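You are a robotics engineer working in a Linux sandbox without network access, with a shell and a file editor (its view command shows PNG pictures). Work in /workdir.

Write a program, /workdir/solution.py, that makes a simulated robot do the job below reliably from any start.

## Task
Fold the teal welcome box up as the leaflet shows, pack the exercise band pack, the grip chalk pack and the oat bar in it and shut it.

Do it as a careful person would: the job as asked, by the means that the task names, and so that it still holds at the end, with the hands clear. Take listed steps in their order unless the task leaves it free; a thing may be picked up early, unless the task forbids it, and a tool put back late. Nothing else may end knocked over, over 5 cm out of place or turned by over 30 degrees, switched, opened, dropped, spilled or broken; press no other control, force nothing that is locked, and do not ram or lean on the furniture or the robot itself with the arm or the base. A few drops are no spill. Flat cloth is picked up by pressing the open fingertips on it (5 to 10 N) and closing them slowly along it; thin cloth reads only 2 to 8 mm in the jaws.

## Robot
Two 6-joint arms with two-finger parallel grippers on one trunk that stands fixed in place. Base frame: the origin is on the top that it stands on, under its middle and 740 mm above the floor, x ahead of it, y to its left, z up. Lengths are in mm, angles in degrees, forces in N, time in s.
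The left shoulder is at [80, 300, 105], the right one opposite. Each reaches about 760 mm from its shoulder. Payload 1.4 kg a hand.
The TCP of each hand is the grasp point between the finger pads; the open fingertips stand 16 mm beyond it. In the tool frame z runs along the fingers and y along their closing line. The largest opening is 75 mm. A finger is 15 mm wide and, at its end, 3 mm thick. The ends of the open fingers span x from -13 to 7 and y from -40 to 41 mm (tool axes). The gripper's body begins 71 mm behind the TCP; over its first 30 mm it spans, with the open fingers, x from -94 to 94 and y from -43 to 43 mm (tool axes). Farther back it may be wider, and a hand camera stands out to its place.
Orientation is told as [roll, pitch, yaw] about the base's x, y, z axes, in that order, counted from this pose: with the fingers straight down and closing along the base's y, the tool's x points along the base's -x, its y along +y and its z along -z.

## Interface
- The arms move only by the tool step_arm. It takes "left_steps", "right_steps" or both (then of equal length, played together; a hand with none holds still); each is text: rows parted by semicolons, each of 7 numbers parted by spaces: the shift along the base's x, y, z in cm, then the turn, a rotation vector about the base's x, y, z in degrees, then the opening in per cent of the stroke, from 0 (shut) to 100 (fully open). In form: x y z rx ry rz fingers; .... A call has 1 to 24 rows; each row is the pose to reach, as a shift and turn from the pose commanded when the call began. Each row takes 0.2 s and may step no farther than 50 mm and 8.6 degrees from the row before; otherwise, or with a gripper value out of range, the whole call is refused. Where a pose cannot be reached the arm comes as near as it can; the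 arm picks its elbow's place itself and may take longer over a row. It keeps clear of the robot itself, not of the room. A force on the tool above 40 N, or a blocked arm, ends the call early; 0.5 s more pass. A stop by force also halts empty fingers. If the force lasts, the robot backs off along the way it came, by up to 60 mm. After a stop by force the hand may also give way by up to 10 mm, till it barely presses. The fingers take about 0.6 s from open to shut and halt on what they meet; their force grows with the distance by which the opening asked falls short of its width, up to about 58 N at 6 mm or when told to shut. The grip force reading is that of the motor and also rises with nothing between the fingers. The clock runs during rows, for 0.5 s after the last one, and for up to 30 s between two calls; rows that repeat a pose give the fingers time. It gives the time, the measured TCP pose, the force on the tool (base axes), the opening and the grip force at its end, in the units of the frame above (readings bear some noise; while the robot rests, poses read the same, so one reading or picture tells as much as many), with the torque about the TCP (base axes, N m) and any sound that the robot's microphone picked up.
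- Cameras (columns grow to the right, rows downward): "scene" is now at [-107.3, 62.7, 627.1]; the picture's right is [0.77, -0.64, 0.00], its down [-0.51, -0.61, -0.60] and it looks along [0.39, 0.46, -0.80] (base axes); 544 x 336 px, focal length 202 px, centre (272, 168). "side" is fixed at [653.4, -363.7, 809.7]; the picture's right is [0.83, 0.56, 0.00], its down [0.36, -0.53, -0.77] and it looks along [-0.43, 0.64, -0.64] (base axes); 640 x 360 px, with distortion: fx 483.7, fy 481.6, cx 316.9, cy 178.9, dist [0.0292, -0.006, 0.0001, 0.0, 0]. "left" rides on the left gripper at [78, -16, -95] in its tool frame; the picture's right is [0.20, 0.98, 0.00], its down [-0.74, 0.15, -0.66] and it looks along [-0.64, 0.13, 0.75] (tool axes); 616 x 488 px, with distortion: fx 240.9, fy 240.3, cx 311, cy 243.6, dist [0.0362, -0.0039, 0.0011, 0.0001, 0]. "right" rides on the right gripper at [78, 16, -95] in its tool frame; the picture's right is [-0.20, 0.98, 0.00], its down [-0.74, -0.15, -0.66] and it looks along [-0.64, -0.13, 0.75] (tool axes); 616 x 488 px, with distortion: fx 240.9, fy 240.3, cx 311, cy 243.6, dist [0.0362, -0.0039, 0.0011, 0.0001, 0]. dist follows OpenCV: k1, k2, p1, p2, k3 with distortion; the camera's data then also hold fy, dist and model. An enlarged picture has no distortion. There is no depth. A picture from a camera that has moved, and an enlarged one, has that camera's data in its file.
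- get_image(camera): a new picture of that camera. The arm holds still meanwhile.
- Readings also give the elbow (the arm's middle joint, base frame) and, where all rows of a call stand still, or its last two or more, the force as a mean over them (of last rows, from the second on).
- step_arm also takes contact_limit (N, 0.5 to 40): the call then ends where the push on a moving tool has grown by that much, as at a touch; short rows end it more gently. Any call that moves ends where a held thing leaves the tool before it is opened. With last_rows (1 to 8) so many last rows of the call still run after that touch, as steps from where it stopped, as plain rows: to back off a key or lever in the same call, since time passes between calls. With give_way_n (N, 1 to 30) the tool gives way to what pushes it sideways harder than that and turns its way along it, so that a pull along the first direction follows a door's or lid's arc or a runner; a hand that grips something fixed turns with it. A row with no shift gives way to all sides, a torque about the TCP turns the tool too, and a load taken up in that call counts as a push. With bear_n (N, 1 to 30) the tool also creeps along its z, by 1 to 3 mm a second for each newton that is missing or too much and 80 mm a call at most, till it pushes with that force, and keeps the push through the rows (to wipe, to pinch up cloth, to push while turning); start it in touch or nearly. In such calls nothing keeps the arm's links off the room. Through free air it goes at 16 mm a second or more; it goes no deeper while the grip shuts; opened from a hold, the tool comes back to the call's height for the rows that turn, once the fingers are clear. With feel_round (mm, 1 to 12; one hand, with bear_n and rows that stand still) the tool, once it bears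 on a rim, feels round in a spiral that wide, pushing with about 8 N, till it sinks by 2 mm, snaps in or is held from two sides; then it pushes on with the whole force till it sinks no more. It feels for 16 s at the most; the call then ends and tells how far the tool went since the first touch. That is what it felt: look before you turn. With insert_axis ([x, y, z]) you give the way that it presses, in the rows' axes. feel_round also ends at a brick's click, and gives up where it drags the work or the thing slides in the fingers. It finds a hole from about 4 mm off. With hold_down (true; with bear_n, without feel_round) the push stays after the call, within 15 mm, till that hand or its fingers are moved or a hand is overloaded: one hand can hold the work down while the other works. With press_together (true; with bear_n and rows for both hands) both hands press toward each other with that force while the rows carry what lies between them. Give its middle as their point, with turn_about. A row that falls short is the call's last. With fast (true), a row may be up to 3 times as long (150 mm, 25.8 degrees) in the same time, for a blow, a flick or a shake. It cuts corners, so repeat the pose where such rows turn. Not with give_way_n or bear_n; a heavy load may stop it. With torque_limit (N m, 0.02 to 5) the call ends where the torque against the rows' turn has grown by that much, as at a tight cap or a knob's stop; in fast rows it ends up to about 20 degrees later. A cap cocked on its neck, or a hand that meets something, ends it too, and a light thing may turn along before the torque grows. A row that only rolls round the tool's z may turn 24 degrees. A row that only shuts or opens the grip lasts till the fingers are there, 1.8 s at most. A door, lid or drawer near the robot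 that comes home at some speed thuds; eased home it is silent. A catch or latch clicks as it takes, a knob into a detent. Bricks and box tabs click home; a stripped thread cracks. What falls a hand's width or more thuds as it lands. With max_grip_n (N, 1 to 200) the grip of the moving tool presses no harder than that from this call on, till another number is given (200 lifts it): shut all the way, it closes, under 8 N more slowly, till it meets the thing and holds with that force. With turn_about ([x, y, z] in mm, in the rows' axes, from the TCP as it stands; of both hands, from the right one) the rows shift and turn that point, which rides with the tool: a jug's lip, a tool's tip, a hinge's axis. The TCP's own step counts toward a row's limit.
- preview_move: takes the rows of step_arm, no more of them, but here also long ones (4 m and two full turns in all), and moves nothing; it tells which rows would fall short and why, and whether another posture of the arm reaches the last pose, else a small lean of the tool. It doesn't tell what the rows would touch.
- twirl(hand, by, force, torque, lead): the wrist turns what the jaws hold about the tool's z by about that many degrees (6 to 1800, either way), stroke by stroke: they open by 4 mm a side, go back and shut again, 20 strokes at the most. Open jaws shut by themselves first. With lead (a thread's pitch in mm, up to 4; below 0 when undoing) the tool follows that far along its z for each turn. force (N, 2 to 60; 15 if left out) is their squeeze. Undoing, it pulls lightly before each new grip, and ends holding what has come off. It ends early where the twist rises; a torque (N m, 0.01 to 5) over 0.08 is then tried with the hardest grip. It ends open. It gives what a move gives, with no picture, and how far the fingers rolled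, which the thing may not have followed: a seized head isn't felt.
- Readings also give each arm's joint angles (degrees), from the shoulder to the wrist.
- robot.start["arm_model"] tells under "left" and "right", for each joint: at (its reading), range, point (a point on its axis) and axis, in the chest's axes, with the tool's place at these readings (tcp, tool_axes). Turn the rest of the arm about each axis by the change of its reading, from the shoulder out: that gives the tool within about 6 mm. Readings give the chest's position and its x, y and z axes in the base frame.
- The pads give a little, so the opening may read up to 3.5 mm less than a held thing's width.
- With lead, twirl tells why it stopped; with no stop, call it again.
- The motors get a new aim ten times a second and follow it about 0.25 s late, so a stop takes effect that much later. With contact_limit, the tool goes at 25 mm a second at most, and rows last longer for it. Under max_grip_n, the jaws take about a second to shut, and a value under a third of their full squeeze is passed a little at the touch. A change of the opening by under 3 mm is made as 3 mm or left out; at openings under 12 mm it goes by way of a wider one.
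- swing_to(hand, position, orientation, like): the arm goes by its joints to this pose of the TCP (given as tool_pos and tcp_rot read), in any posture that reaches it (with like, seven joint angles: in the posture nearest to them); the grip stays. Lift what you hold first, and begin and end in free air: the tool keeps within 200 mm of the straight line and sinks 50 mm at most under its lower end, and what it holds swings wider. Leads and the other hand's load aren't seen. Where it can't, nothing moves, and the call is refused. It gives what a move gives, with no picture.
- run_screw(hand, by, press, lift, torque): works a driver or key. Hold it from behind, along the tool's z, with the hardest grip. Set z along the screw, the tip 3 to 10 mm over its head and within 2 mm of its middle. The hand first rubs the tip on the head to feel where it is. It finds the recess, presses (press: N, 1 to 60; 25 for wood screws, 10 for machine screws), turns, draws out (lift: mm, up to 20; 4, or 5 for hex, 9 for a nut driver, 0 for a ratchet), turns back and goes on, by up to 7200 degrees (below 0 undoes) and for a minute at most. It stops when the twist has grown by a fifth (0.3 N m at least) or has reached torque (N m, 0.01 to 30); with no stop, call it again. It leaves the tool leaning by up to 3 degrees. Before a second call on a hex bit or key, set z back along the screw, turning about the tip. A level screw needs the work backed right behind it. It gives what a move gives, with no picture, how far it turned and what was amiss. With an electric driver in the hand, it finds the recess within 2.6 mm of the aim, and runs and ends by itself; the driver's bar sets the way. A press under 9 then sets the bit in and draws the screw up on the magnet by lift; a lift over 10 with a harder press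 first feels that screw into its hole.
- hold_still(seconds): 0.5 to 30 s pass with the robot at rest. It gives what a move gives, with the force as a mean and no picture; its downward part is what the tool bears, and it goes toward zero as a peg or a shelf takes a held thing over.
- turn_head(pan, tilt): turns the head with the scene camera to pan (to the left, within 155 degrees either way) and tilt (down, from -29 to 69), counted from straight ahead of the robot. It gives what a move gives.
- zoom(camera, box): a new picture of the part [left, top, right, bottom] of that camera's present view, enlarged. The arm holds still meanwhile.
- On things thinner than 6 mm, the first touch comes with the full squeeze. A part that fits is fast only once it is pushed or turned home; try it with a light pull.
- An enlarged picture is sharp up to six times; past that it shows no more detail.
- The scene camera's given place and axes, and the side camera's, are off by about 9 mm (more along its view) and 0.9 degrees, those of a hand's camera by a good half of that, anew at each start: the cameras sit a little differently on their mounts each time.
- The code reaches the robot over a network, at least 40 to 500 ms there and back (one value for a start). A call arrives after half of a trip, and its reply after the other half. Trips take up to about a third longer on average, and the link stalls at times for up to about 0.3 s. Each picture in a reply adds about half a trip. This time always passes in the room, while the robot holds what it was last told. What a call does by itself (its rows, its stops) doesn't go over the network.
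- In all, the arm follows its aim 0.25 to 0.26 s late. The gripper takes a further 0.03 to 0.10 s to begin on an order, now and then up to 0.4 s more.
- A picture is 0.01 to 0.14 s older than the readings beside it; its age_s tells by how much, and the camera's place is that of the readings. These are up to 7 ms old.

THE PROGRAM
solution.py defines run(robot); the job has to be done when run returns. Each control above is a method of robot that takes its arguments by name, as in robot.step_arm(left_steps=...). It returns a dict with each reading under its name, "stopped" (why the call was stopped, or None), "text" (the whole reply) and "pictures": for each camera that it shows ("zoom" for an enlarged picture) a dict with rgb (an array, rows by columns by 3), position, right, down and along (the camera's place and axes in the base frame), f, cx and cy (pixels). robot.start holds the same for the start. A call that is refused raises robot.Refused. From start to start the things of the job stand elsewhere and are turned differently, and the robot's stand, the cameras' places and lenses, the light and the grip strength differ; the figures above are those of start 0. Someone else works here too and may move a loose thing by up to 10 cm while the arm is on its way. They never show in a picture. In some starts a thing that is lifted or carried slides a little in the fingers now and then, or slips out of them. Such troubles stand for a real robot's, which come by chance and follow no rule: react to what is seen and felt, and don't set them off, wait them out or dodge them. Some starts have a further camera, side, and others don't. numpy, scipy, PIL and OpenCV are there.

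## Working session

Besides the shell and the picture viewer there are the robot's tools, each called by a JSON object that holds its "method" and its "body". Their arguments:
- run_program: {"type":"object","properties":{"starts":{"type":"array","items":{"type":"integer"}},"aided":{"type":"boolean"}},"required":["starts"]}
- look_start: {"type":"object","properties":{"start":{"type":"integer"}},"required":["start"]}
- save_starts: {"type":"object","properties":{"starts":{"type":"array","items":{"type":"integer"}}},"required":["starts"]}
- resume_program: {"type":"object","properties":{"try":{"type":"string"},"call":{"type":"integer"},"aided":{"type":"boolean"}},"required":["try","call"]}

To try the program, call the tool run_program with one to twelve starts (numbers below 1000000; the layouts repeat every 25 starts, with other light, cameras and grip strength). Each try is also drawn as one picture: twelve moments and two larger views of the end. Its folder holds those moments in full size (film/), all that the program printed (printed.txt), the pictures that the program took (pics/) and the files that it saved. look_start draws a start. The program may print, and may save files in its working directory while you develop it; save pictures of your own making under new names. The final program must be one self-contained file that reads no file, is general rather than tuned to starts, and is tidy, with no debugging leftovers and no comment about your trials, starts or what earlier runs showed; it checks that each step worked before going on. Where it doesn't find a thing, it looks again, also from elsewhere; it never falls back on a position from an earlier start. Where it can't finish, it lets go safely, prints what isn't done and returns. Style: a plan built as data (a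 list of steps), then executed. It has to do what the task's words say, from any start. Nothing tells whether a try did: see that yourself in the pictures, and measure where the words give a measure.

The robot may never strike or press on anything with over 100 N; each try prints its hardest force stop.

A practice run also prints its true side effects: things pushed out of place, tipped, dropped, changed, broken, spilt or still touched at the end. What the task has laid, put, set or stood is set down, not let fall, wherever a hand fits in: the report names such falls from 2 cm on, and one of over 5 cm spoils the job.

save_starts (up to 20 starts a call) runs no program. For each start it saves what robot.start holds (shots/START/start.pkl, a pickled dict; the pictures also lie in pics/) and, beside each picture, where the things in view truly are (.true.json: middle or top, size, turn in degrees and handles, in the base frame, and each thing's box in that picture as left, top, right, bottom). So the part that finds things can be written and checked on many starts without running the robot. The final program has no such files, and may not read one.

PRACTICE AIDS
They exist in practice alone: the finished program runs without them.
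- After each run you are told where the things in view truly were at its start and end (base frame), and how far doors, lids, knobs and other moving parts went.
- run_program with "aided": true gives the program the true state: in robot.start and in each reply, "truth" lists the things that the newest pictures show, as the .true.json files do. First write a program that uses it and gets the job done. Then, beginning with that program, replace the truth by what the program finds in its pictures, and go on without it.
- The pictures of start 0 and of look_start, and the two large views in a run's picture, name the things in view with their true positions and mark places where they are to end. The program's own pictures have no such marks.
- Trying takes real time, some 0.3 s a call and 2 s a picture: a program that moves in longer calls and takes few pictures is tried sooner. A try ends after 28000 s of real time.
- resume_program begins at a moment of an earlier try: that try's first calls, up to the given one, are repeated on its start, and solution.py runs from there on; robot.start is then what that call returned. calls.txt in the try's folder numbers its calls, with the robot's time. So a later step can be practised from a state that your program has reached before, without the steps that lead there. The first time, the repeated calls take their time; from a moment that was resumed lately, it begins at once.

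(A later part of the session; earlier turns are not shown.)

```bash
cd /workdir && sed -n 1700,2074p solution.py
```

```text
def jaw_axes(turn):
    """Axes of jaws that close across the lid's creases, with the line from the far to the near fingertip turned so far down."""
    return rot(-EY * turn) @ leaning(0, 30, 90)


def tuck_way(lid, tuck):
    """The near finger on the tuck, and the far one coming to lie behind the lid."""
    along, turn, gap = between([(45, 42, 14, 60), (72, 41, 2, 60), (112, 38, -7.5, 52), (116, 38, -11.7, 43)], tuck)
    R, t = panel_pose("tuck", {"back": 90, "lid": lid, "tuck": tuck})
    turn += 0.72 * lid
    return R @ vec(216 + along, CORNER_Y, 0) + t + rot(-EY * turn) @ vec(gap / 2, 0, 3), jaw_axes(turn), R @ EZ, gap


def corner_way(lid, tuck=116):
    """The corner of lid and tuck in the jaws, which push it toward the lid's hinge and so keep the tuck bent."""
    P, A, _, gap = tuck_way(lid, tuck)
    inward = unit((on_panel("lid", {"back": 90}, 112.2, 0, 1.5) - P) * [1, 0, 1])
    return P + 2 * inward, A, np.cross(EY, inward), gap, 5.5 * inward


def lid_way(lid):
    """The far finger presses the lid shut, while the near one swings clear of the front wall."""
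    turn, gap = between([(72, 40, 44), (73, 28, 48), (74, 14, 57), (76, 4, 62), (90, 4, 62)], lid)
    R, t = panel_pose("lid", {"back": 90, "lid": lid})
    return R @ vec(178, CORNER_Y, 0) + t - rot(-EY * turn) @ vec(gap / 2, 0, -3), jaw_axes(turn), R @ EZ, gap


class Closer(Packer):
    def hold_tuck(self, hand):
        """Pinch the tuck of the upright lid and press the box on the table."""
        self.use(hand)
        lid, tuck = self.folds["lid"] + self.folds["back"] - 90, self.folds["tuck"]
        self.go_to(hand, *tuck_grip(lid, tuck, 50), 44)
        self.move(hand, tuck_grip(lid, tuck))
        self.trim(hand)
        self.move(hand, *[(*tuck_grip(lid, tuck), gap) for gap in (30, 15, 0, 0)])
        if not 1 < self.gap(hand) < 5:
            raise Trouble("the tuck is not in the jaws")
        self.move(hand, *[(*tuck_grip(0, 0), 0, -f * EZ) for f in (2, 4)])

    def fold_wing(self, hand, until=166, seconds=15):
        """Push a wing round and hold it overbent."""
        self.use(hand)
        start = self.folds.get(hand + " wing", 0) - 24
        P, A, _ = wing_way(start)
        self.go_to(hand, P - A[:, 2] * 40, A, 0)
        self.move(hand, (P, A))
        self.sweep(hand, wing_way, np.linspace(start + 10, until, int((until - start) / 9)), 2, 5, 4)
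        self.dwell(seconds)
        self.follow(hand, wing_way, range(until - 10, 59, -10))
        P, A, _ = wing_way(60)
        self.move(hand, (P - A[:, 2] * 50, A))
        self.folds[hand + " wing"] = 90

    def crease_tuck(self, hand, seconds=12):
        """Bend the pinched tuck over, so that it stays bent far enough to be pushed on."""
        self.use(hand)
        for part in np.linspace(7, 84, 12).reshape(-1, 4):
            self.move(hand, *[(*tuck_grip(4 * ramp(a, 0, 20), a), 0, -4 * EZ) for a in part])
        self.dwell(seconds)
        self.move(hand, *[(*tuck_grip(2, a), 0, -4 * EZ) for a in (75, 65, 55, 46)])
        self.folds.update(lid=0, tuck=48)
        self.release(hand, 40, 50)

    def shut(self, hand):
        """One hand pins the box by a side wall. The other bends the tuck in, takes the corner of lid and tuck
        between its jaws and leads the tuck down behind the front wall."""
        mate, lid, tuck = other(hand), self.folds["lid"] + self.folds["back"] - 90, self.folds["tuck"]

        def lid_at(a):
            return lid + between([(0, 0), (8, 6), (25, 9), (50, 11), (65, 14)], a - tuck)[0] * ramp(lid, 64, 44)

        self.pin(mate, vec(-22, 84, 62), pointing(-90, 40, 0), 22)
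        self.observe(at=(30, 0, 90))
        self.use(hand)
        P, A, n, gap = tuck_way(lid, tuck)
        self.go_to(hand, P - 25 * n, A, gap)
        self.trim(hand)
        self.move(hand, (P, A))
        self.folds.update(lid=45, tuck=60)
        self.sweep(hand, lambda a: tuck_way(lid_at(a), a), tuck + (112 - tuck) * vec(1, 2, 4, 6, 8, 10, 11.5, 13, 15) / 15, 2.5, 5.5)
        lid = lid_at(112)
        self.sweep(hand, lambda a: corner_way(a, min(116, 112 + 1.4 * (a - lid))),
                   [lid + 1, lid + 2, lid + 3, *np.linspace(lid + 3, 72, int((69 - lid) / 5.5) + 2)[1:]], 2, 7)
        if np.linalg.norm((corner_way(72)[0] - self.felt(hand)) * [1, 0, 1]) > 12:
            raise Trouble("the tuck does not go down behind the front wall")
        self.sweep(hand, lid_way, [72, 73, 74, 76, 82, 88, 92, 93], 4.5, 10, 4)
        if self.felt(hand)[2] < lid_way(86)[0][2]:
            self.dwell(10)
        self.unpin(hand)
        self.unpin(mate)

    def press_lid(self, hand):
        """Press down a lid whose tuck is already behind the front wall."""
        def way(a):
            return touching("lid", {"back": 90, "lid": a}, (195, 20), leaning(10, 25, 90))

        self.use(hand)
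        start = self.folds["lid"] + self.folds["back"] - 100
        self.go_to(hand, *way(start)[:2], 0)
        self.sweep(hand, way, np.linspace(start + 4, 93, 9), 3, 10)
        self.dwell(10)
        self.unpin(hand)


# ------------------------------------------------------------------ the plan

def either(*creases, angles):
    """Guesses in which each crease takes each of the angles."""
    return [dict(zip(creases, values)) for values in product(angles, repeat=len(creases))]


def side_guesses(hand):
    """The states of a side: rolled home, sprung open, half rolled, raised and flat."""
    return [{hand + " wall": wall, hand + " top": top, hand + " inner": inner}
            for wall, top, inner in ((90, 85, 95), (52, 51, 60), (50, 45, 35), (50, 40, 15), (48, 0, 0), (25, 0, 0), (0, 0, 0))]


LID_GUESSES = [{"lid": lid, "tuck": tuck} for lid, tuck in ((90, 90), (78, 98), (65, 104), (50, 75), (48, 55), (30, 68), (10, 65), (2, 48))]


class Job(Closer):
    """The steps. Each one looks whether it has worked, and can be begun again from where it failed."""

    again = 0         # how often the present step has failed
    taken = None      # the pack that was last taken toward the box

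    def attempt(self, what, action, *args):
        for k in range(ATTEMPTS):
            self.again = k
            try:
                action(self, *args)
                return True
            except (Trouble, self.robot.Refused, ValueError, cv2.error) as trouble:
                print(f"Could not {what}: {trouble}.")
                self.back_off()
        return False

    def back_off(self):
        """Let go of everything, the hand that presses least first, and park both hands."""
        for hand in sorted(HANDS, key=lambda h: np.linalg.norm(self.arms[h].push)):
            arm = self.arms[hand]
            with suppress(Trouble, self.robot.Refused):
                if hand == "left" and self.holds():
                    self.set_down()
                if self.box_room(hand, arm.q, arm.grip) < 40:
                    self.release(hand, max(36, self.gap(hand)) if self.gap(hand) > 1 else 0, 65)
            with suppress(Trouble, self.robot.Refused):
                self.park(hand)
        self.load = None

    def require(self, least, *creases):
        for name in creases:
            if self.folds.get(name, 0) < least:
                raise Trouble(f"the {name} is not folded far enough")

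    def clear_view(self):
        self.play(free=True, left=self.arms["left"].line([(vec(240, 420, 110), rot_z(30) @ DOWN)]),
                  right=self.arms["right"].line([(vec(250, -330, 85), rot_z(60) @ DOWN)]))

    def measure(self, hand):
        self.views = [view for view in self.views if view[0] != hand]
        self.lay_out(70, (15, 30, 10))
        self.survey(hand)
        self.park(hand)
        self.find_blank()
        self.adjust()
        if (np.abs(self.places[-1] - self.places[-2]) > (1.5, 1.5, 0.4)).any():
            raise Trouble("the flat box moved while it was measured")

    def see_walls(self):
        self.observe({"front": 10, "back": 10, "lid": 8, "tuck": 5}, either("front", "back", angles=(75, 40, 0)))

    def stand_walls(self):
        self.leeway = 25
        if self.folds:
            self.see_walls()
        if max(self.folds.values(), default=0) < 20:
            self.lay_out(40, (5, 14, 5))
        elif self.folds["front"] > 40 > self.folds["back"]:
            self.bring_box(40, 36, -90, (6, 35, 4))
        if self.folds.get("back", 0) < 25:
            self.pin("right", vec(5, -10, 3), mirrored(pointing(180, 45, 180), -1), 20)
        else:
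            self.pin("right", vec(10, 10, 3), pointing(-90, 30, -90), 20)
        if self.folds.get("front", 0) < 40:
            self.lift_front()
            self.observe({"front": 10}, either("front", angles=(60, 30, 0)))
            self.require(40, "front")
        self.bend_wall("front", "left")
        P, A = self.felt("left"), self.wall_way("front", 135)[1]
        self.move("left", (P, A, 0, vec(4, 0, -6)))
        self.unpin("right")
        self.move("left", (P, A, 0, vec(4, 0, -11)))
        if self.folds.get("back", 0) < 40:
            self.lift_lid()
            self.observe({"back": 10, "lid": 5, "tuck": 3}, either("back", angles=(60, 30, 0)))
            self.require(40, "back")
        self.bend_wall("back", "right")
        self.dwell(25)
        self.let_up(left="front", right="back")
        self.park(*HANDS)
        self.see_walls()
        self.require(66, "front", "back")

    def bring_box(self, inside, y=0, yaw=0, within=(10, 20, 7)):
        """Bring the box's middle so far inside the table's edge. At yaw 0 its front wall faces the robot."""
        goal = vec(self.edge - inside, y, yaw)
        for _ in range(5):
            self.observe({"front": 5, "back": 5, "lid": 3, "tuck": 3}, place=(15, 15, 6))
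            if (np.abs(wrap(self.box - goal)) < within).all():
                return
            self.carry(goal)
        raise Trouble("the box does not come into place")

    def see_ears(self, hand):
        ears = [f"{hand} {wall} ear" for wall in ("back", "front")]
        self.observe({"front": 4, "back": 4, **dict.fromkeys(ears, 12)}, either(*ears, angles=(90, 60, 30, 0)))
        angle = ear_angle(self.close_up(self.to_base(0, 0, 30), 270), self.box, self.folds, hand)
        self.folds[ears[1]] = angle or min(self.folds[ears[1]], 30)
        return ears

    def fold_ears(self, hand):
        if self.again:
            self.see_ears(hand)
        self.bring_box(67)
        self.pin(other(hand), vec(0, 30, 3), pointing(-90, 28, -90), 18)
        for wall in ("back", "front"):
            if self.folds.get(f"{hand} {wall} ear", 0) < 82:
                self.observe({"front": 4, "back": 4})
                self.fold_ear(wall, hand)
        self.park(hand)
        self.unpin(other(hand))
        self.park(other(hand))
        self.require(82, *self.see_ears(hand))

    def see_side(self, hand):
        self.observe({"front": 4, "back": 4, "lid": 3, hand + " wall": 6, hand + " top": 8, hand + " inner": 8}, side_guesses(hand))

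    def roll_over(self, hand):
        """Roll a side over its ears, while the other hand holds the box and stands a leaning wall upright."""
        mate = other(hand)
        leans, curl = self.folds.get(mate + " wall", 0) < 80, sum(self.folds.get(f"{hand} {part}", 0) for part in ("top", "inner"))
        if leans and curl > 35:
            self.hold_back(mate)
        else:
            self.hold_front(mate)
            self.set_front(mate, 0, 6)
        if curl > 35:
            self.observe({"front": 3, "back": 3, hand + " wall": 8})
            return self.regain_side(hand, curl)
        self.observe({"front": 3, "back": 3})
        self.raise_side(hand)
        self.roll_half(hand)
        if not leans:
            return self.roll_home(hand)
        self.ease_side(hand)
        self.release(mate)
        self.folds.update({"front": 83, hand + " wall": 80, hand + " top": 66, hand + " inner": 22})
        self.observe({"front": 4, "back": 4, "lid": 3})
        self.hold_back(mate)
        return self.roll_home(hand, wall=74)

    def close_side(self, hand):
        if self.again:
            self.see_side(hand)
        if self.folds.get(hand + " wall", 0) < 80:
            self.heard = ""
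            self.bring_box(67, 0, -2 * SIGN[hand], (10, 20, 5))
            self.roll_over(hand)
            self.seat_side(hand)
            self.release(other(hand), 46, 70)
        elif not self.clicked():
            self.seat_side(hand)
        self.park(*HANDS)
        self.see_side(hand)
        self.require(80, hand + " wall")
        self.press_side(hand)
        self.park(hand)
        if not self.clicked():
            raise Trouble("the side wall's tabs did not click home")

    def make_room(self):
        """Slide the box away from where a lost pack may lie against it."""
        if self.box[1] > -55:
            self.park("left")
            self.carry(vec(self.edge - 90, -80, 0))
            self.observe(place=(15, 15, 6))

    def put_in(self, name):
        floor = 3 + sum(PACKS[n][0][2] for n in list(PACKS)[:list(PACKS).index(name)])
        self.observe()
        middle = self.see_packed(name, floor)[0] if self.taken == name else None
        if middle is None:
            if self.taken == name:
                self.make_room()
            offset = self.pick(name)
            self.taken = name
            self.bring_pack(name)
        else:
            offset = self.regrip(name, middle, floor)
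        self.stow(floor, offset)
        middle, flat = self.see_packed(name, floor)
        if middle is None or not flat and self.again < 4:
            raise Trouble(f"the {name} does not lie flat in the box")

    def see_flaps(self, *creases):
        self.observe({"lid": 4, "tuck": 4, **dict.fromkeys(creases, 12)}, either(*creases, angles=(95, 50, 0)), at=(30, 0, 90))

    def fold_lid_wing(self, hand):
        if self.again:
            self.see_flaps(hand + " wing")
        self.park(*HANDS)
        self.bring_box(90)
        self.hold_tuck(other(hand))
        self.observe(at=(30, 0, 90))
        self.fold_wing(hand)
        self.park(hand)
        self.release(other(hand), 44, 50)
        self.park(other(hand))
        self.see_flaps(hand + " wing")
        self.require(88, hand + " wing")

    def fold_tuck(self):
        if self.again:
            self.see_flaps("tuck")
        self.hold_tuck("left")
        self.crease_tuck("left")
        self.park("left")
        self.observe({"lid": 4, "tuck": 12}, either("tuck", angles=(48, 25, 0)), at=(30, 0, 90))
        self.require(38, "tuck")

    def see_lid(self):
        """Look at the lid from the side, where any gap shows."""
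        self.use("left")
        self.go_to("left", vec(-15, 140, 130), leaning(0, 52, 90), 75)
        if not self.match(self.hand_view("left"), self.box, {"box": (8, 8, 3), "lid": 8, "tuck": 8}, LID_GUESSES):
            self.observe({"lid": 8, "tuck": 8}, LID_GUESSES, at=(0, 0, 60))
            raise Trouble("the lid is not to be seen from the side")
        self.park("left")

    def shut_lid(self):
        if self.again:
            self.see_lid()
        x, _, z = on_panel("tuck", self.folds, 268, 0, 1.5)
        if x < -56 or z > 60:
            self.shut("left")
        else:
            self.press_lid("left")
        self.park("right")
        self.see_lid()
        self.require(83, "lid")
        self.require(80, "tuck")


ATTEMPTS = 8
PLAN = [("clear the view", Job.clear_view),
        *[(f"measure the {h} arm on the flat box", Job.measure, h) for h in HANDS],
        ("stand the front and back walls up", Job.stand_walls),
        *[(f"fold the {h} ears in", Job.fold_ears, h) for h in HANDS],
        *[(f"roll the {h} wall over", Job.close_side, h) for h in HANDS],
        ("draw the box nearer", Job.bring_box, 90),
        *[(f"pack the {name}", Job.put_in, name) for name in PACKS],
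        *[(f"fold the {h} wing in", Job.fold_lid_wing, h) for h in HANDS],
        ("fold the tuck in", Job.fold_tuck),
        ("shut the lid", Job.shut_lid)]


def run(robot):
    job = Job(robot)
    for k, step in enumerate(PLAN):
        if not job.attempt(*step):
            print("Not done: " + "; ".join(what for what, *_ in PLAN[k:]) + ".")
            return
    print("The box is folded, packed and shut.")
```

```bash
cd /workdir && cat tools/pick.py; ls runs/080_start96/pics | tail -60 | tr '\n' ' '; echo; ls runs/080_start98/pics | tail -60 | tr '\n' ' '
```

```text
import sys,glob
from PIL import Image, ImageDraw
# pick.py cols width run_start:nums ...
cols,W=int(sys.argv[1]),int(sys.argv[2]); fs=[]
for a in sys.argv[3:]:
    r,ns=a.split(':'); r=r.replace('_','_start')
    for n in ns.split(','): fs+=[(a.split(':')[0]+' '+n,f) for f in sorted(glob.glob(f'/workdir/runs/{r}/pics/{int(n):03d}_*.png'))]
ims=[Image.open(f).convert('RGB') for _,f in fs]; ims=[i.resize((W,int(i.height*W/i.width)),Image.LANCZOS) for i in ims]
rows=[ims[i:i+cols] for i in range(0,len(ims),cols)]
im=Image.new('RGB',(W*min(cols,len(ims)),sum(max(i.height for i in r) for r in rows))); y=k=0
for r in rows:
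    for j,i in enumerate(r): ImageDraw.Draw(i).text((3,3),fs[k][0],fill=(255,255,0)); k+=1; im.paste(i,(j*W,y))
    y+=max(i.height for i in r)
im.save('/workdir/tmp/m.png'); print(len(fs),im.size)
441_left.json 441_left.png 443_left.json 443_left.png 448_left.json 448_left.png 455_zoom.json 455_zoom.png 466_left.json 466_left.png 467_zoom.json 467_zoom.png 470_left.json 470_left.png 472_left.json 472_left.png 476_left.json 476_left.png 482_zoom.json 482_zoom.png 484_left.json 484_left.png 486_left.json 486_left.png 489_left.json 489_left.png 495_zoom.json 495_zoom.png 507_left.json 507_left.png 508_zoom.json 508_zoom.png 511_left.json 511_left.png 513_left.json 513_left.png 516_left.json 516_left.png 522_zoom.json 522_zoom.png 533_left.json 533_left.png 537_zoom.json 537_zoom.png 542_zoom.json 542_zoom.png 559_zoom.json 559_zoom.png 562_zoom.json 562_zoom.png 570_zoom.json 570_zoom.png 587_zoom.json 587_zoom.png 605_zoom.json 605_zoom.png 613_zoom.json 613_zoom.png 634_left.json 634_left.png 
440_left.json 440_left.png 442_left.json 442_left.png 449_left.json 449_left.png 455_zoom.json 455_zoom.png 464_left.json 464_left.png 465_zoom.json 465_zoom.png 469_left.json 469_left.png 471_left.json 471_left.png 477_left.json 477_left.png 482_zoom.json 482_zoom.png 484_left.json 484_left.png 486_left.json 486_left.png 489_left.json 489_left.png 496_zoom.json 496_zoom.png 507_left.json 507_left.png 508_zoom.json 508_zoom.png 511_left.json 511_left.png 513_left.json 513_left.png 516_left.json 516_left.png 523_zoom.json 523_zoom.png 534_left.json 534_left.png 538_zoom.json 538_zoom.png 546_zoom.json 546_zoom.png 563_zoom.json 563_zoom.png 566_zoom.json 566_zoom.png 575_zoom.json 575_zoom.png 591_zoom.json 591_zoom.png 606_zoom.json 606_zoom.png 613_zoom.json 613_zoom.png 636_left.json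 636_left.png 
```

```bash
cd /workdir && python3 tools/pick.py 5 380 080_96:470,472,476,482,484,486,489,495,507,533 080_98:469,471,477,482,484,486,489,496,507,534
```

```text
20 (1900, 1204)
```

View /workdir/tmp/m.png

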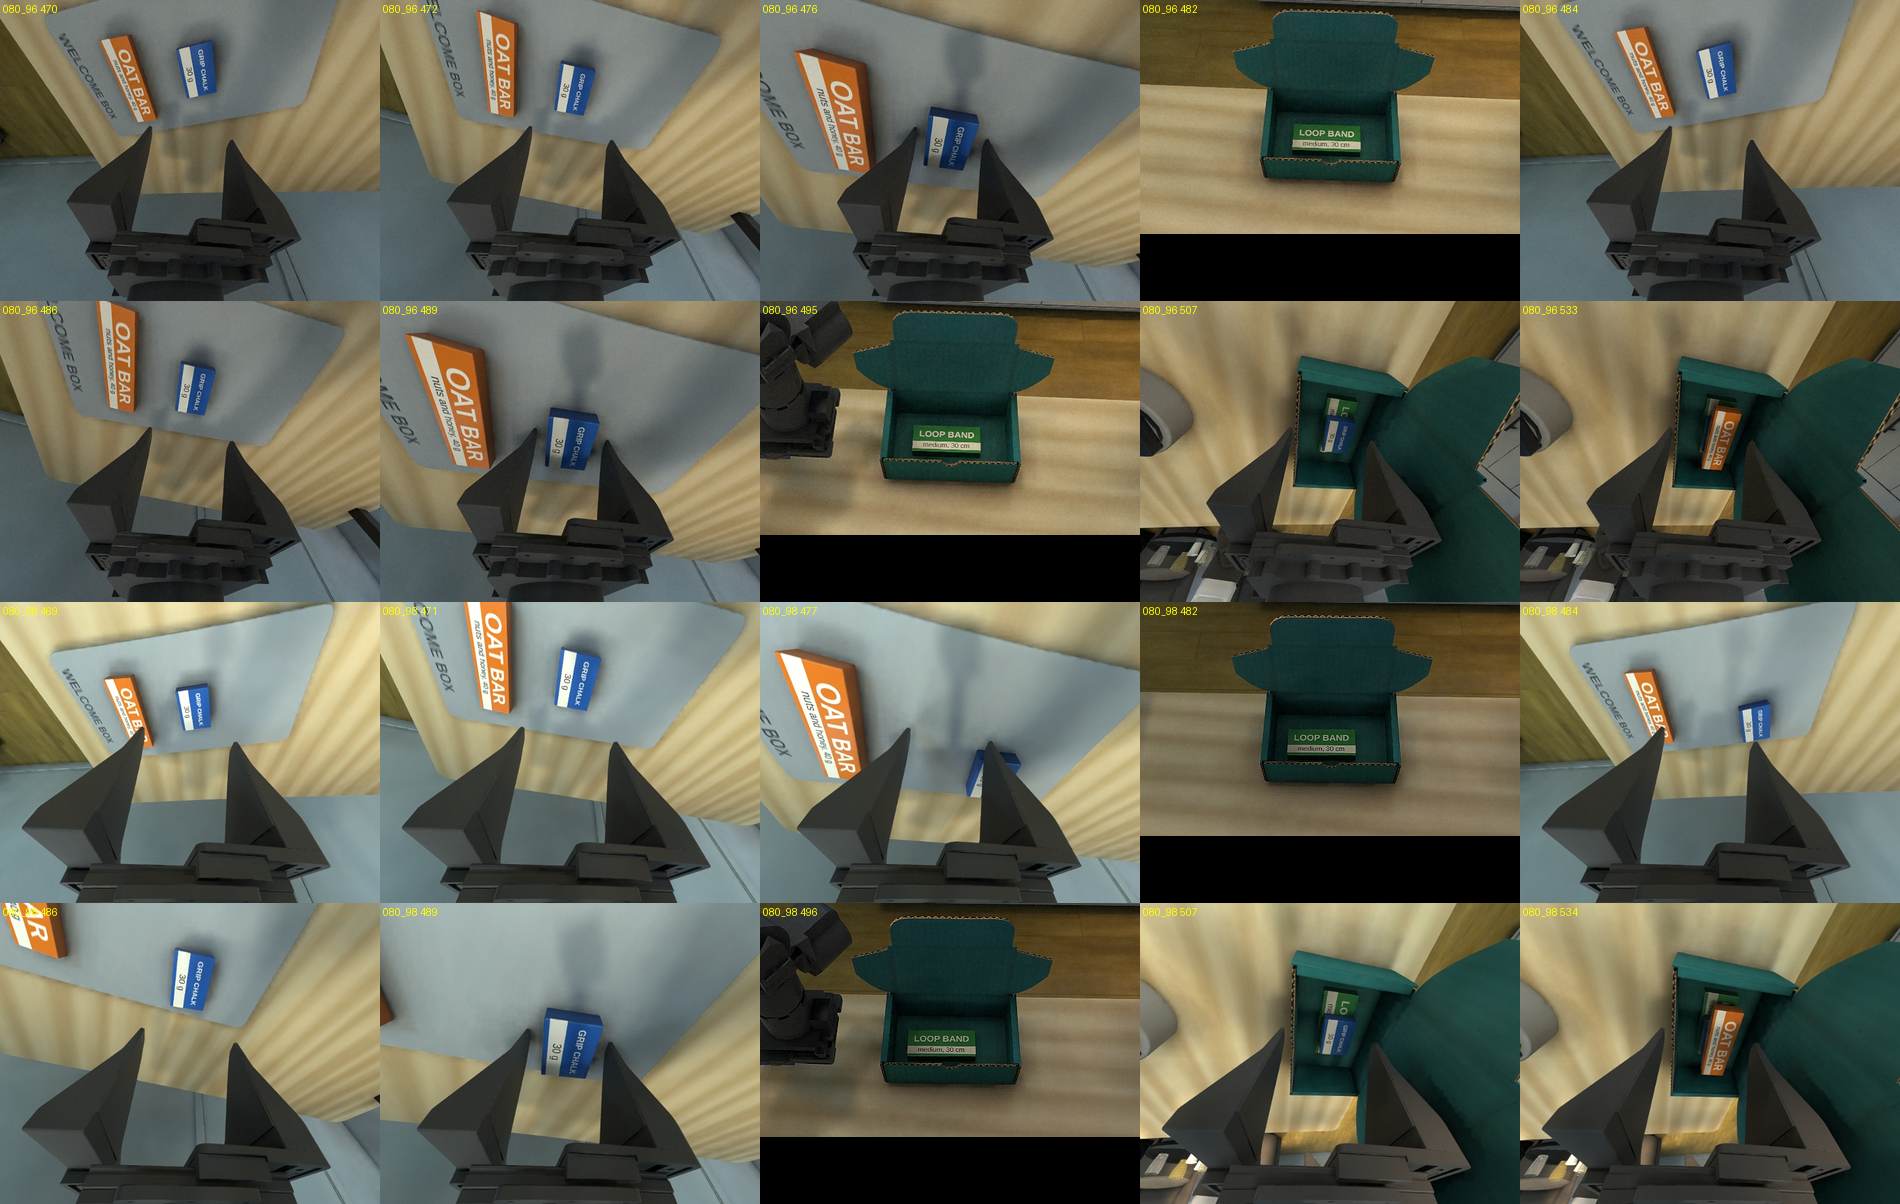

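{"method": "run_program", "body": {"starts": [100,101,102,103,104,105,106,107,108,109,110,111]}}

```text
start 100: the program ran to its end; ended at 1321 s after 566 calls; force stops 0; side effects: none; picture: runs/081_start100/film.png
truly, at the start (base frame, mm): teal welcome box middle [217.0, 220.0, 2.0], turned 87.0 degrees; exercise band pack middle [54.0, 572.0, 17.0], turned 91.0 degrees; teal welcome box inside top [213.0, 220.0, 3.0], turned 87.0 degrees; grip chalk pack middle [143.0, 567.0, 17.0], turned 87.0 degrees; oat bar middle [228.0, 563.0, 16.0], turned 84.0 degrees; teal welcome box right front ear middle [304.0, 323.0, 2.0], turned to -0.0 degrees (shut 90.0, open 0.0); teal welcome box front wall middle [299.0, 215.0, 2.0], turned to 0.0 degrees (shut 90.0, open 0.0); teal welcome box right outer wall middle [223.0, 337.0, 2.0], turned to -0.0 degrees (shut 90.0, open 0.0); teal welcome box right wall top middle [225.0, 369.0, 2.0], turned to 0.0 degrees (shut 90.0, open 0.0); teal welcome box right inner wall middle [227.0, 401.0, 2.0], turned to 0.0 degrees (shut 90.0, open 0.0); teal welcome box left front ear middle [292.0, 106.0, 2.0], turned to -0.0 degrees (shut 90.0, open 0.0); teal welcome box right back ear middle [141.0, 333.0, 2.0], turned to 0.0 degrees (shut 90.0, open 0.0); teal welcome box left outer wall middle [210.0, 102.0, 2.0], turned to -0.0 degrees (shut 90.0, open 0.0); teal welcome box back wall middle [133.0, 225.0, 2.0], turned to -0.0 degrees (shut 90.0, open 0.0); teal welcome box left wall top middle [208.0, 70.0, 2.0], turned to 0.0 degrees (shut 90.0, open 0.0); teal welcome box left inner wall middle [206.0, 38.0, 2.0], turned to 0.0 degrees (shut 90.0, open 0.0)
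truly, at the end (base frame, mm): teal welcome box middle [250.0, -9.0, 2.0], turned -91.0 degrees; exercise band pack middle [255.0, -3.0, 12.0], turned -90.0 degrees; teal welcome box inside top [254.0, -9.0, 3.0], turned -91.0 degrees; grip chalk pack middle [252.0, 10.0, 29.0], turned -91.0 degrees; oat bar middle [252.0, 1.0, 45.0], turned -92.0 degrees; teal welcome box right wall top middle [248.0, -94.0, 60.0], turned to 88.9 degrees (shut 90.0, open 0.0); teal welcome box right outer wall middle [248.0, -98.0, 31.0], turned to 89.5 degrees (shut 90.0, open 0.0); teal welcome box right front ear middle [218.0, -93.0, 29.0], turned to 89.8 degrees (shut 90.0, open 0.0); teal welcome box right inner wall middle [248.0, -90.0, 31.0], turned to 90.4 degrees (shut 90.0, open 0.0); teal welcome box right back ear middle [278.0, -95.0, 29.0], turned to 90.0 degrees (shut 90.0, open 0.0); teal welcome box left wall top middle [252.0, 76.0, 60.0], turned to 87.7 degrees (shut 90.0, open 0.0); welcome box board middle [149.0, 567.0, 4.0], turned 87.0 degrees; teal welcome box right lid wing middle [249.0, -82.0, 36.0], turned to 101.8 degrees (shut 90.0, open 0.0); teal welcome box left outer wall middle [252.0, 79.0, 31.0], turned to 89.5 degrees (shut 90.0, open 0.0); teal welcome box left front ear middle [221.0, 77.0, 29.0], turned to 89.5 degrees (shut 90.0, open 0.0); teal welcome box left inner wall middle [252.0, 72.0, 31.0], turned to 91.6 degrees (shut 90.0, open 0.0)
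truly, parts that move: teal welcome box right front ear turns from 90 (shut) to 0 (open) degrees: -0 at the start, -9.9 to 155.8 on the way, 89.8 at the end; teal welcome box front wall turns from 90 (shut) to 0 (open) degrees: 0 at the start, 0 to 141.1 on the way, 89.4 at the end; teal welcome box right outer wall turns from 90 (shut) to 0 (open) degrees: -0 at the start, -0 to 90.5 on the way, 89.5 at the end; teal welcome box right wall top turns from 90 (shut) to 0 (open) degrees: 0 at the start, 0 to 98.6 on the way, 88.9 at the end; teal welcome box right inner wall turns from 90 (shut) to 0 (open) degrees: 0 at the start, 0 to 109.1 on the way, 90.4 at the end; teal welcome box left front ear turns from 90 (shut) to 0 (open) degrees: -0 at the start, -9.9 to 159.2 on the way, 89.5 at the end; teal welcome box right back ear turns from 90 (shut) to 0 (open) degrees: 0 at the start, 0 to 160.8 on the way, 90 at the end; teal welcome box left outer wall turns from 90 (shut) to 0 (open) degrees: -0 at the start, -0.5 to 90.8 on the way, 89.5 at the end
The box is folded, packed and shut.

start 101: the program ran to its end; ended at 1440 s after 569 calls; force stops 0; side effects: none; picture: runs/081_start101/film.png
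truly, at the start (base frame, mm): teal welcome box middle [198.0, 163.0, 2.0], turned 104.0 degrees; exercise band pack middle [50.0, 468.0, 17.0], turned 94.0 degrees; teal welcome box inside top [194.0, 162.0, 3.0], turned 104.0 degrees; grip chalk pack middle [140.0, 469.0, 17.0], turned 91.0 degrees; oat bar middle [225.0, 469.0, 16.0], turned 87.0 degrees; teal welcome box right front ear middle [252.0, 288.0, 2.0], turned to -0.0 degrees (shut 90.0, open 0.0); teal welcome box front wall middle [279.0, 183.0, 2.0], turned to 0.0 degrees (shut 90.0, open 0.0); teal welcome box right outer wall middle [170.0, 277.0, 2.0], turned to -0.0 degrees (shut 90.0, open 0.0); teal welcome box left front ear middle [304.0, 77.0, 2.0], turned to -0.0 degrees (shut 90.0, open 0.0); teal welcome box right wall top middle [162.0, 308.0, 2.0], turned to 0.0 degrees (shut 90.0, open 0.0); teal welcome box right inner wall middle [155.0, 339.0, 2.0], turned to 0.0 degrees (shut 90.0, open 0.0); teal welcome box left outer wall middle [227.0, 49.0, 2.0], turned to -0.0 degrees (shut 90.0, open 0.0); welcome box board middle [145.0, 469.0, 4.0], turned 90.0 degrees; teal welcome box right back ear middle [93.0, 249.0, 2.0], turned to 0.0 degrees (shut 90.0, open 0.0); teal welcome box back wall middle [118.0, 143.0, 2.0], turned to -0.0 degrees (shut 90.0, open 0.0); teal welcome box left wall top middle [234.0, 17.0, 2.0], turned to 0.0 degrees (shut 90.0, open 0.0)
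truly, at the end (base frame, mm): teal welcome box middle [254.0, 0.0, 2.0], turned -90.0 degrees; exercise band pack middle [259.0, -1.0, 12.0], turned -89.0 degrees; teal welcome box inside top [258.0, 0.0, 3.0], turned -90.0 degrees; grip chalk pack middle [258.0, 2.0, 29.0], turned -90.0 degrees; oat bar middle [258.0, 0.0, 45.0], turned -90.0 degrees; welcome box board middle [145.0, 469.0, 4.0], turned 90.0 degrees; teal welcome box right wall top middle [254.0, -85.0, 60.0], turned to 89.9 degrees (shut 90.0, open 0.0); teal welcome box right outer wall middle [254.0, -89.0, 31.0], turned to 89.5 degrees (shut 90.0, open 0.0); teal welcome box left wall top middle [255.0, 85.0, 60.0], turned to 87.7 degrees (shut 90.0, open 0.0); teal welcome box left outer wall middle [255.0, 88.0, 31.0], turned to 89.5 degrees (shut 90.0, open 0.0); teal welcome box right front ear middle [223.0, -85.0, 30.0], turned to 89.8 degrees (shut 90.0, open 0.0); teal welcome box left front ear middle [224.0, 85.0, 30.0], turned to 89.5 degrees (shut 90.0, open 0.0); teal welcome box right inner wall middle [254.0, -82.0, 31.0], turned to 89.3 degrees (shut 90.0, open 0.0); teal welcome box right back ear middle [283.0, -85.0, 29.0], turned to 89.8 degrees (shut 90.0, open 0.0); teal welcome box left inner wall middle [255.0, 81.0, 31.0], turned to 91.6 degrees (shut 90.0, open 0.0); teal welcome box left back ear middle [284.0, 85.0, 29.0], turned to 89.5 degrees (shut 90.0, open 0.0)
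truly, parts that move: teal welcome box right front ear turns from 90 (shut) to 0 (open) degrees: -0 at the start, -7.9 to 159 on the way, 89.8 at the end; teal welcome box front wall turns from 90 (shut) to 0 (open) degrees: 0 at the start, 0 to 140.2 on the way, 89.2 at the end; teal welcome box right outer wall turns from 90 (shut) to 0 (open) degrees: -0 at the start, -0 to 90.5 on the way, 89.5 at the end; teal welcome box left front ear turns from 90 (shut) to 0 (open) degrees: -0 at the start, -7.9 to 155.4 on the way, 89.5 at the end; teal welcome box right wall top turns from 90 (shut) to 0 (open) degrees: 0 at the start, 0 to 98.4 on the way, 89.9 at the end; teal welcome box right inner wall turns from 90 (shut) to 0 (open) degrees: 0 at the start, 0 to 103.6 on the way, 89.3 at the end; teal welcome box left outer wall turns from 90 (shut) to 0 (open) degrees: -0 at the start, -0.5 to 90.5 on the way, 89.5 at the end; teal welcome box right back ear turns from 90 (shut) to 0 (open) degrees: 0 at the start, -0.1 to 159.1 on the way, 89.8 at the end
Could not roll the right wall over: the side wall does not go home.
The box is folded, packed and shut.

start 102: the program ran to its end; ended at 1637 s after 571 calls; force stops 0; side effects: none; picture: runs/081_start102/film.png
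truly, at the start (base frame, mm): teal welcome box middle [234.0, 227.0, 2.0], turned 75.0 degrees; exercise band pack middle [53.0, 546.0, 17.0], turned 121.0 degrees; teal welcome box inside top [230.0, 228.0, 3.0], turned 75.0 degrees; grip chalk pack middle [133.0, 587.0, 17.0], turned 117.0 degrees; oat bar middle [209.0, 626.0, 16.0], turned 114.0 degrees; teal welcome box right front ear middle [341.0, 310.0, 2.0], turned to -0.0 degrees (shut 90.0, open 0.0); teal welcome box front wall middle [314.0, 205.0, 2.0], turned to 0.0 degrees (shut 90.0, open 0.0); teal welcome box right outer wall middle [265.0, 340.0, 2.0], turned to -0.0 degrees (shut 90.0, open 0.0); teal welcome box right wall top middle [274.0, 372.0, 2.0], turned to 0.0 degrees (shut 90.0, open 0.0); teal welcome box right inner wall middle [282.0, 402.0, 2.0], turned to 0.0 degrees (shut 90.0, open 0.0); teal welcome box right back ear middle [184.0, 353.0, 2.0], turned to 0.0 degrees (shut 90.0, open 0.0); teal welcome box left front ear middle [284.0, 101.0, 2.0], turned to -0.0 degrees (shut 90.0, open 0.0); teal welcome box back wall middle [154.0, 249.0, 2.0], turned to -0.0 degrees (shut 90.0, open 0.0); teal welcome box left outer wall middle [203.0, 114.0, 2.0], turned to -0.0 degrees (shut 90.0, open 0.0); teal welcome box left wall top middle [194.0, 82.0, 2.0], turned to 0.0 degrees (shut 90.0, open 0.0); teal welcome box right lid wing middle [101.0, 365.0, 2.0], turned to 0.0 degrees (shut 90.0, open 0.0)
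truly, at the end (base frame, mm): teal welcome box middle [247.0, 1.0, 2.0], turned -90.0 degrees; exercise band pack middle [252.0, -3.0, 12.0], turned -90.0 degrees; teal welcome box inside top [251.0, 1.0, 3.0], turned -90.0 degrees; grip chalk pack middle [249.0, 10.0, 29.0], turned -90.0 degrees; oat bar middle [251.0, 2.0, 45.0], turned -89.0 degrees; teal welcome box left wall top middle [247.0, 86.0, 60.0], turned to 88.5 degrees (shut 90.0, open 0.0); teal welcome box left outer wall middle [247.0, 89.0, 31.0], turned to 89.5 degrees (shut 90.0, open 0.0); teal welcome box right wall top middle [247.0, -84.0, 60.0], turned to 89.2 degrees (shut 90.0, open 0.0); teal welcome box right outer wall middle [247.0, -88.0, 31.0], turned to 89.5 degrees (shut 90.0, open 0.0); teal welcome box left front ear middle [216.0, 86.0, 29.0], turned to 89.5 degrees (shut 90.0, open 0.0); teal welcome box left back ear middle [277.0, 86.0, 29.0], turned to 89.5 degrees (shut 90.0, open 0.0); teal welcome box left inner wall middle [247.0, 82.0, 31.0], turned to 90.8 degrees (shut 90.0, open 0.0); teal welcome box right front ear middle [217.0, -84.0, 29.0], turned to 89.5 degrees (shut 90.0, open 0.0); teal welcome box right back ear middle [277.0, -84.0, 29.0], turned to 89.5 degrees (shut 90.0, open 0.0); teal welcome box right inner wall middle [247.0, -81.0, 31.0], turned to 90.1 degrees (shut 90.0, open 0.0); teal welcome box left lid wing middle [248.0, 73.0, 37.0], turned to 103.2 degrees (shut 90.0, open 0.0)
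truly, parts that move: teal welcome box right front ear turns from 90 (shut) to 0 (open) degrees: -0 at the start, -8.5 to 157.1 on the way, 89.5 at the end; teal welcome box front wall turns from 90 (shut) to 0 (open) degrees: 0 at the start, 0 to 140.6 on the way, 89.4 at the end; teal welcome box right outer wall turns from 90 (shut) to 0 (open) degrees: -0 at the start, -0.1 to 90.5 on the way, 89.5 at the end; teal welcome box right wall top turns from 90 (shut) to 0 (open) degrees: 0 at the start, 0 to 99.1 on the way, 89.2 at the end; teal welcome box right inner wall turns from 90 (shut) to 0 (open) degrees: 0 at the start, 0 to 107.9 on the way, 90.1 at the end; teal welcome box right back ear turns from 90 (shut) to 0 (open) degrees: 0 at the start, -0.5 to 158.4 on the way, 89.5 at the end; teal welcome box left front ear turns from 90 (shut) to 0 (open) degrees: -0 at the start, -8.5 to 157.4 on the way, 89.5 at the end; teal welcome box back wall turns from 90 (shut) to 0 (open) degrees: -0 at the start, -0.1 to 134.5 on the way, 91 at the end
The box is folded, packed and shut.

start 103: the program ran to its end; ended at 1314 s after 550 calls; force stops 0; side effects: none; picture: runs/081_start103/film.png
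truly, at the start (base frame, mm): teal welcome box middle [229.0, 235.0, 2.0], turned 101.0 degrees; exercise band pack middle [30.0, 503.0, 17.0], turned 116.0 degrees; teal welcome box inside top [225.0, 234.0, 3.0], turned 101.0 degrees; grip chalk pack middle [113.0, 537.0, 17.0], turned 112.0 degrees; oat bar middle [192.0, 569.0, 16.0], turned 109.0 degrees; teal welcome box front wall middle [310.0, 251.0, 2.0], turned to 0.0 degrees (shut 90.0, open 0.0); teal welcome box right front ear middle [288.0, 358.0, 2.0], turned to -0.0 degrees (shut 90.0, open 0.0); teal welcome box left front ear middle [330.0, 144.0, 2.0], turned to -0.0 degrees (shut 90.0, open 0.0); teal welcome box right outer wall middle [206.0, 351.0, 2.0], turned to -0.0 degrees (shut 90.0, open 0.0); teal welcome box right wall top middle [200.0, 382.0, 2.0], turned to 0.0 degrees (shut 90.0, open 0.0); teal welcome box left outer wall middle [252.0, 120.0, 2.0], turned to -0.0 degrees (shut 90.0, open 0.0); teal welcome box right inner wall middle [194.0, 413.0, 2.0], turned to 0.0 degrees (shut 90.0, open 0.0); teal welcome box left wall top middle [258.0, 88.0, 2.0], turned to 0.0 degrees (shut 90.0, open 0.0); teal welcome box back wall middle [148.0, 219.0, 2.0], turned to -0.0 degrees (shut 90.0, open 0.0); teal welcome box left inner wall middle [264.0, 57.0, 2.0], turned to 0.0 degrees (shut 90.0, open 0.0); teal welcome box right back ear middle [128.0, 326.0, 2.0], turned to 0.0 degrees (shut 90.0, open 0.0)
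truly, at the end (base frame, mm): teal welcome box middle [249.0, 0.0, 2.0], turned -91.0 degrees; exercise band pack middle [250.0, 6.0, 12.0], turned -91.0 degrees; teal welcome box inside top [253.0, 0.0, 3.0], turned -91.0 degrees; grip chalk pack middle [250.0, 7.0, 29.0], turned -91.0 degrees; oat bar middle [251.0, 6.0, 45.0], turned -91.0 degrees; welcome box board middle [118.0, 539.0, 4.0], turned 112.0 degrees; teal welcome box left wall top middle [251.0, 86.0, 60.0], turned to 88.1 degrees (shut 90.0, open 0.0); teal welcome box right wall top middle [248.0, -85.0, 60.0], turned to 88.8 degrees (shut 90.0, open 0.0); teal welcome box left outer wall middle [251.0, 89.0, 31.0], turned to 89.5 degrees (shut 90.0, open 0.0); teal welcome box right outer wall middle [248.0, -88.0, 31.0], turned to 89.5 degrees (shut 90.0, open 0.0); teal welcome box left front ear middle [220.0, 86.0, 29.0], turned to 89.5 degrees (shut 90.0, open 0.0); teal welcome box right front ear middle [217.0, -84.0, 29.0], turned to 89.5 degrees (shut 90.0, open 0.0); teal welcome box left inner wall middle [251.0, 82.0, 31.0], turned to 91.2 degrees (shut 90.0, open 0.0); teal welcome box right inner wall middle [248.0, -81.0, 31.0], turned to 90.5 degrees (shut 90.0, open 0.0); teal welcome box right back ear middle [278.0, -85.0, 29.0], turned to 89.5 degrees (shut 90.0, open 0.0); teal welcome box left back ear middle [280.0, 85.0, 29.0], turned to 89.5 degrees (shut 90.0, open 0.0)
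truly, parts that move: teal welcome box front wall turns from 90 (shut) to 0 (open) degrees: 0 at the start, 0 to 140.4 on the way, 89.4 at the end; teal welcome box right front ear turns from 90 (shut) to 0 (open) degrees: -0 at the start, -8.1 to 157.5 on the way, 89.5 at the end; teal welcome box left front ear turns from 90 (shut) to 0 (open) degrees: -0 at the start, -8.1 to 154.2 on the way, 89.5 at the end; teal welcome box right outer wall turns from 90 (shut) to 0 (open) degrees: -0 at the start, -0 to 90.5 on the way, 89.5 at the end; teal welcome box right wall top turns from 90 (shut) to 0 (open) degrees: 0 at the start, 0 to 98.6 on the way, 88.8 at the end; teal welcome box left outer wall turns from 90 (shut) to 0 (open) degrees: -0 at the start, -0.5 to 90.5 on the way, 89.5 at the end; teal welcome box right inner wall turns from 90 (shut) to 0 (open) degrees: 0 at the start, 0 to 108.3 on the way, 90.5 at the end; teal welcome box left wall top turns from 90 (shut) to 0 (open) degrees: 0 at the start, -0.1 to 94.3 on the way, 88.1 at the end
The box is folded, packed and shut.

start 104: the program ran to its end; ended at 1328 s after 570 calls; force stops 0; side effects: none; picture: runs/081_start104/film.png
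truly, at the start (base frame, mm): teal welcome box middle [201.0, 206.0, 2.0], turned 94.0 degrees; exercise band pack middle [58.0, 532.0, 17.0], turned 112.0 degrees; teal welcome box inside top [197.0, 206.0, 3.0], turned 94.0 degrees; grip chalk pack middle [143.0, 560.0, 17.0], turned 108.0 degrees; oat bar middle [224.0, 586.0, 16.0], turned 105.0 degrees; teal welcome box right front ear middle [275.0, 320.0, 2.0], turned to -0.0 degrees (shut 90.0, open 0.0); teal welcome box front wall middle [283.0, 212.0, 2.0], turned to 0.0 degrees (shut 90.0, open 0.0); teal welcome box right outer wall middle [193.0, 323.0, 2.0], turned to -0.0 degrees (shut 90.0, open 0.0); teal welcome box right wall top middle [191.0, 356.0, 2.0], turned to 0.0 degrees (shut 90.0, open 0.0); teal welcome box left front ear middle [289.0, 103.0, 2.0], turned to -0.0 degrees (shut 90.0, open 0.0); teal welcome box right inner wall middle [189.0, 387.0, 2.0], turned to 0.0 degrees (shut 90.0, open 0.0); teal welcome box left outer wall middle [209.0, 89.0, 2.0], turned to -0.0 degrees (shut 90.0, open 0.0); teal welcome box right back ear middle [112.0, 309.0, 2.0], turned to 0.0 degrees (shut 90.0, open 0.0); teal welcome box back wall middle [118.0, 201.0, 2.0], turned to -0.0 degrees (shut 90.0, open 0.0); teal welcome box left wall top middle [211.0, 57.0, 2.0], turned to 0.0 degrees (shut 90.0, open 0.0); teal welcome box left inner wall middle [213.0, 25.0, 2.0], turned to 0.0 degrees (shut 90.0, open 0.0)
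truly, at the end (base frame, mm): teal welcome box middle [247.0, 0.0, 2.0], turned -89.0 degrees; exercise band pack middle [252.0, 8.0, 12.0], turned -88.0 degrees; teal welcome box inside top [251.0, 0.0, 3.0], turned -89.0 degrees; grip chalk pack middle [250.0, 8.0, 29.0], turned -88.0 degrees; oat bar middle [249.0, 3.0, 45.0], turned -89.0 degrees; welcome box board middle [148.0, 562.0, 4.0], turned 108.0 degrees; teal welcome box right wall top middle [248.0, -85.0, 60.0], turned to 88.9 degrees (shut 90.0, open 0.0); teal welcome box right outer wall middle [248.0, -88.0, 31.0], turned to 89.5 degrees (shut 90.0, open 0.0); teal welcome box left wall top middle [246.0, 85.0, 60.0], turned to 86.6 degrees (shut 90.0, open 0.0); teal welcome box left outer wall middle [246.0, 89.0, 31.0], turned to 89.5 degrees (shut 90.0, open 0.0); teal welcome box right front ear middle [217.0, -85.0, 29.0], turned to 89.8 degrees (shut 90.0, open 0.0); teal welcome box right inner wall middle [248.0, -81.0, 31.0], turned to 90.4 degrees (shut 90.0, open 0.0); teal welcome box left front ear middle [215.0, 85.0, 29.0], turned to 89.5 degrees (shut 90.0, open 0.0); teal welcome box right back ear middle [278.0, -84.0, 29.0], turned to 90.0 degrees (shut 90.0, open 0.0); teal welcome box left inner wall middle [246.0, 82.0, 31.0], turned to 92.7 degrees (shut 90.0, open 0.0); teal welcome box left back ear middle [275.0, 86.0, 29.0], turned to 89.5 degrees (shut 90.0, open 0.0)
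truly, parts that move: teal welcome box right front ear turns from 90 (shut) to 0 (open) degrees: -0 at the start, -9.3 to 156.3 on the way, 89.8 at the end; teal welcome box front wall turns from 90 (shut) to 0 (open) degrees: 0 at the start, 0 to 140.9 on the way, 89.4 at the end; teal welcome box right outer wall turns from 90 (shut) to 0 (open) degrees: -0 at the start, -0 to 90.5 on the way, 89.5 at the end; teal welcome box right wall top turns from 90 (shut) to 0 (open) degrees: 0 at the start, 0 to 99 on the way, 88.9 at the end; teal welcome box left front ear turns from 90 (shut) to 0 (open) degrees: -0 at the start, -9.3 to 155.5 on the way, 89.5 at the end; teal welcome box right inner wall turns from 90 (shut) to 0 (open) degrees: 0 at the start, 0 to 107.6 on the way, 90.4 at the end; teal welcome box left outer wall turns from 90 (shut) to 0 (open) degrees: -0 at the start, -0.6 to 90.6 on the way, 89.5 at the end; teal welcome box right back ear turns from 90 (shut) to 0 (open) degrees: 0 at the start, 0 to 159.4 on the way, 90 at the end
Could not pack the oat bar: the oat bar is not in the jaws.
The box is folded, packed and shut.

start 105: the program ran to its end; ended at 1313 s after 568 calls; force stops 0; side effects: none; picture: runs/081_start105/film.png
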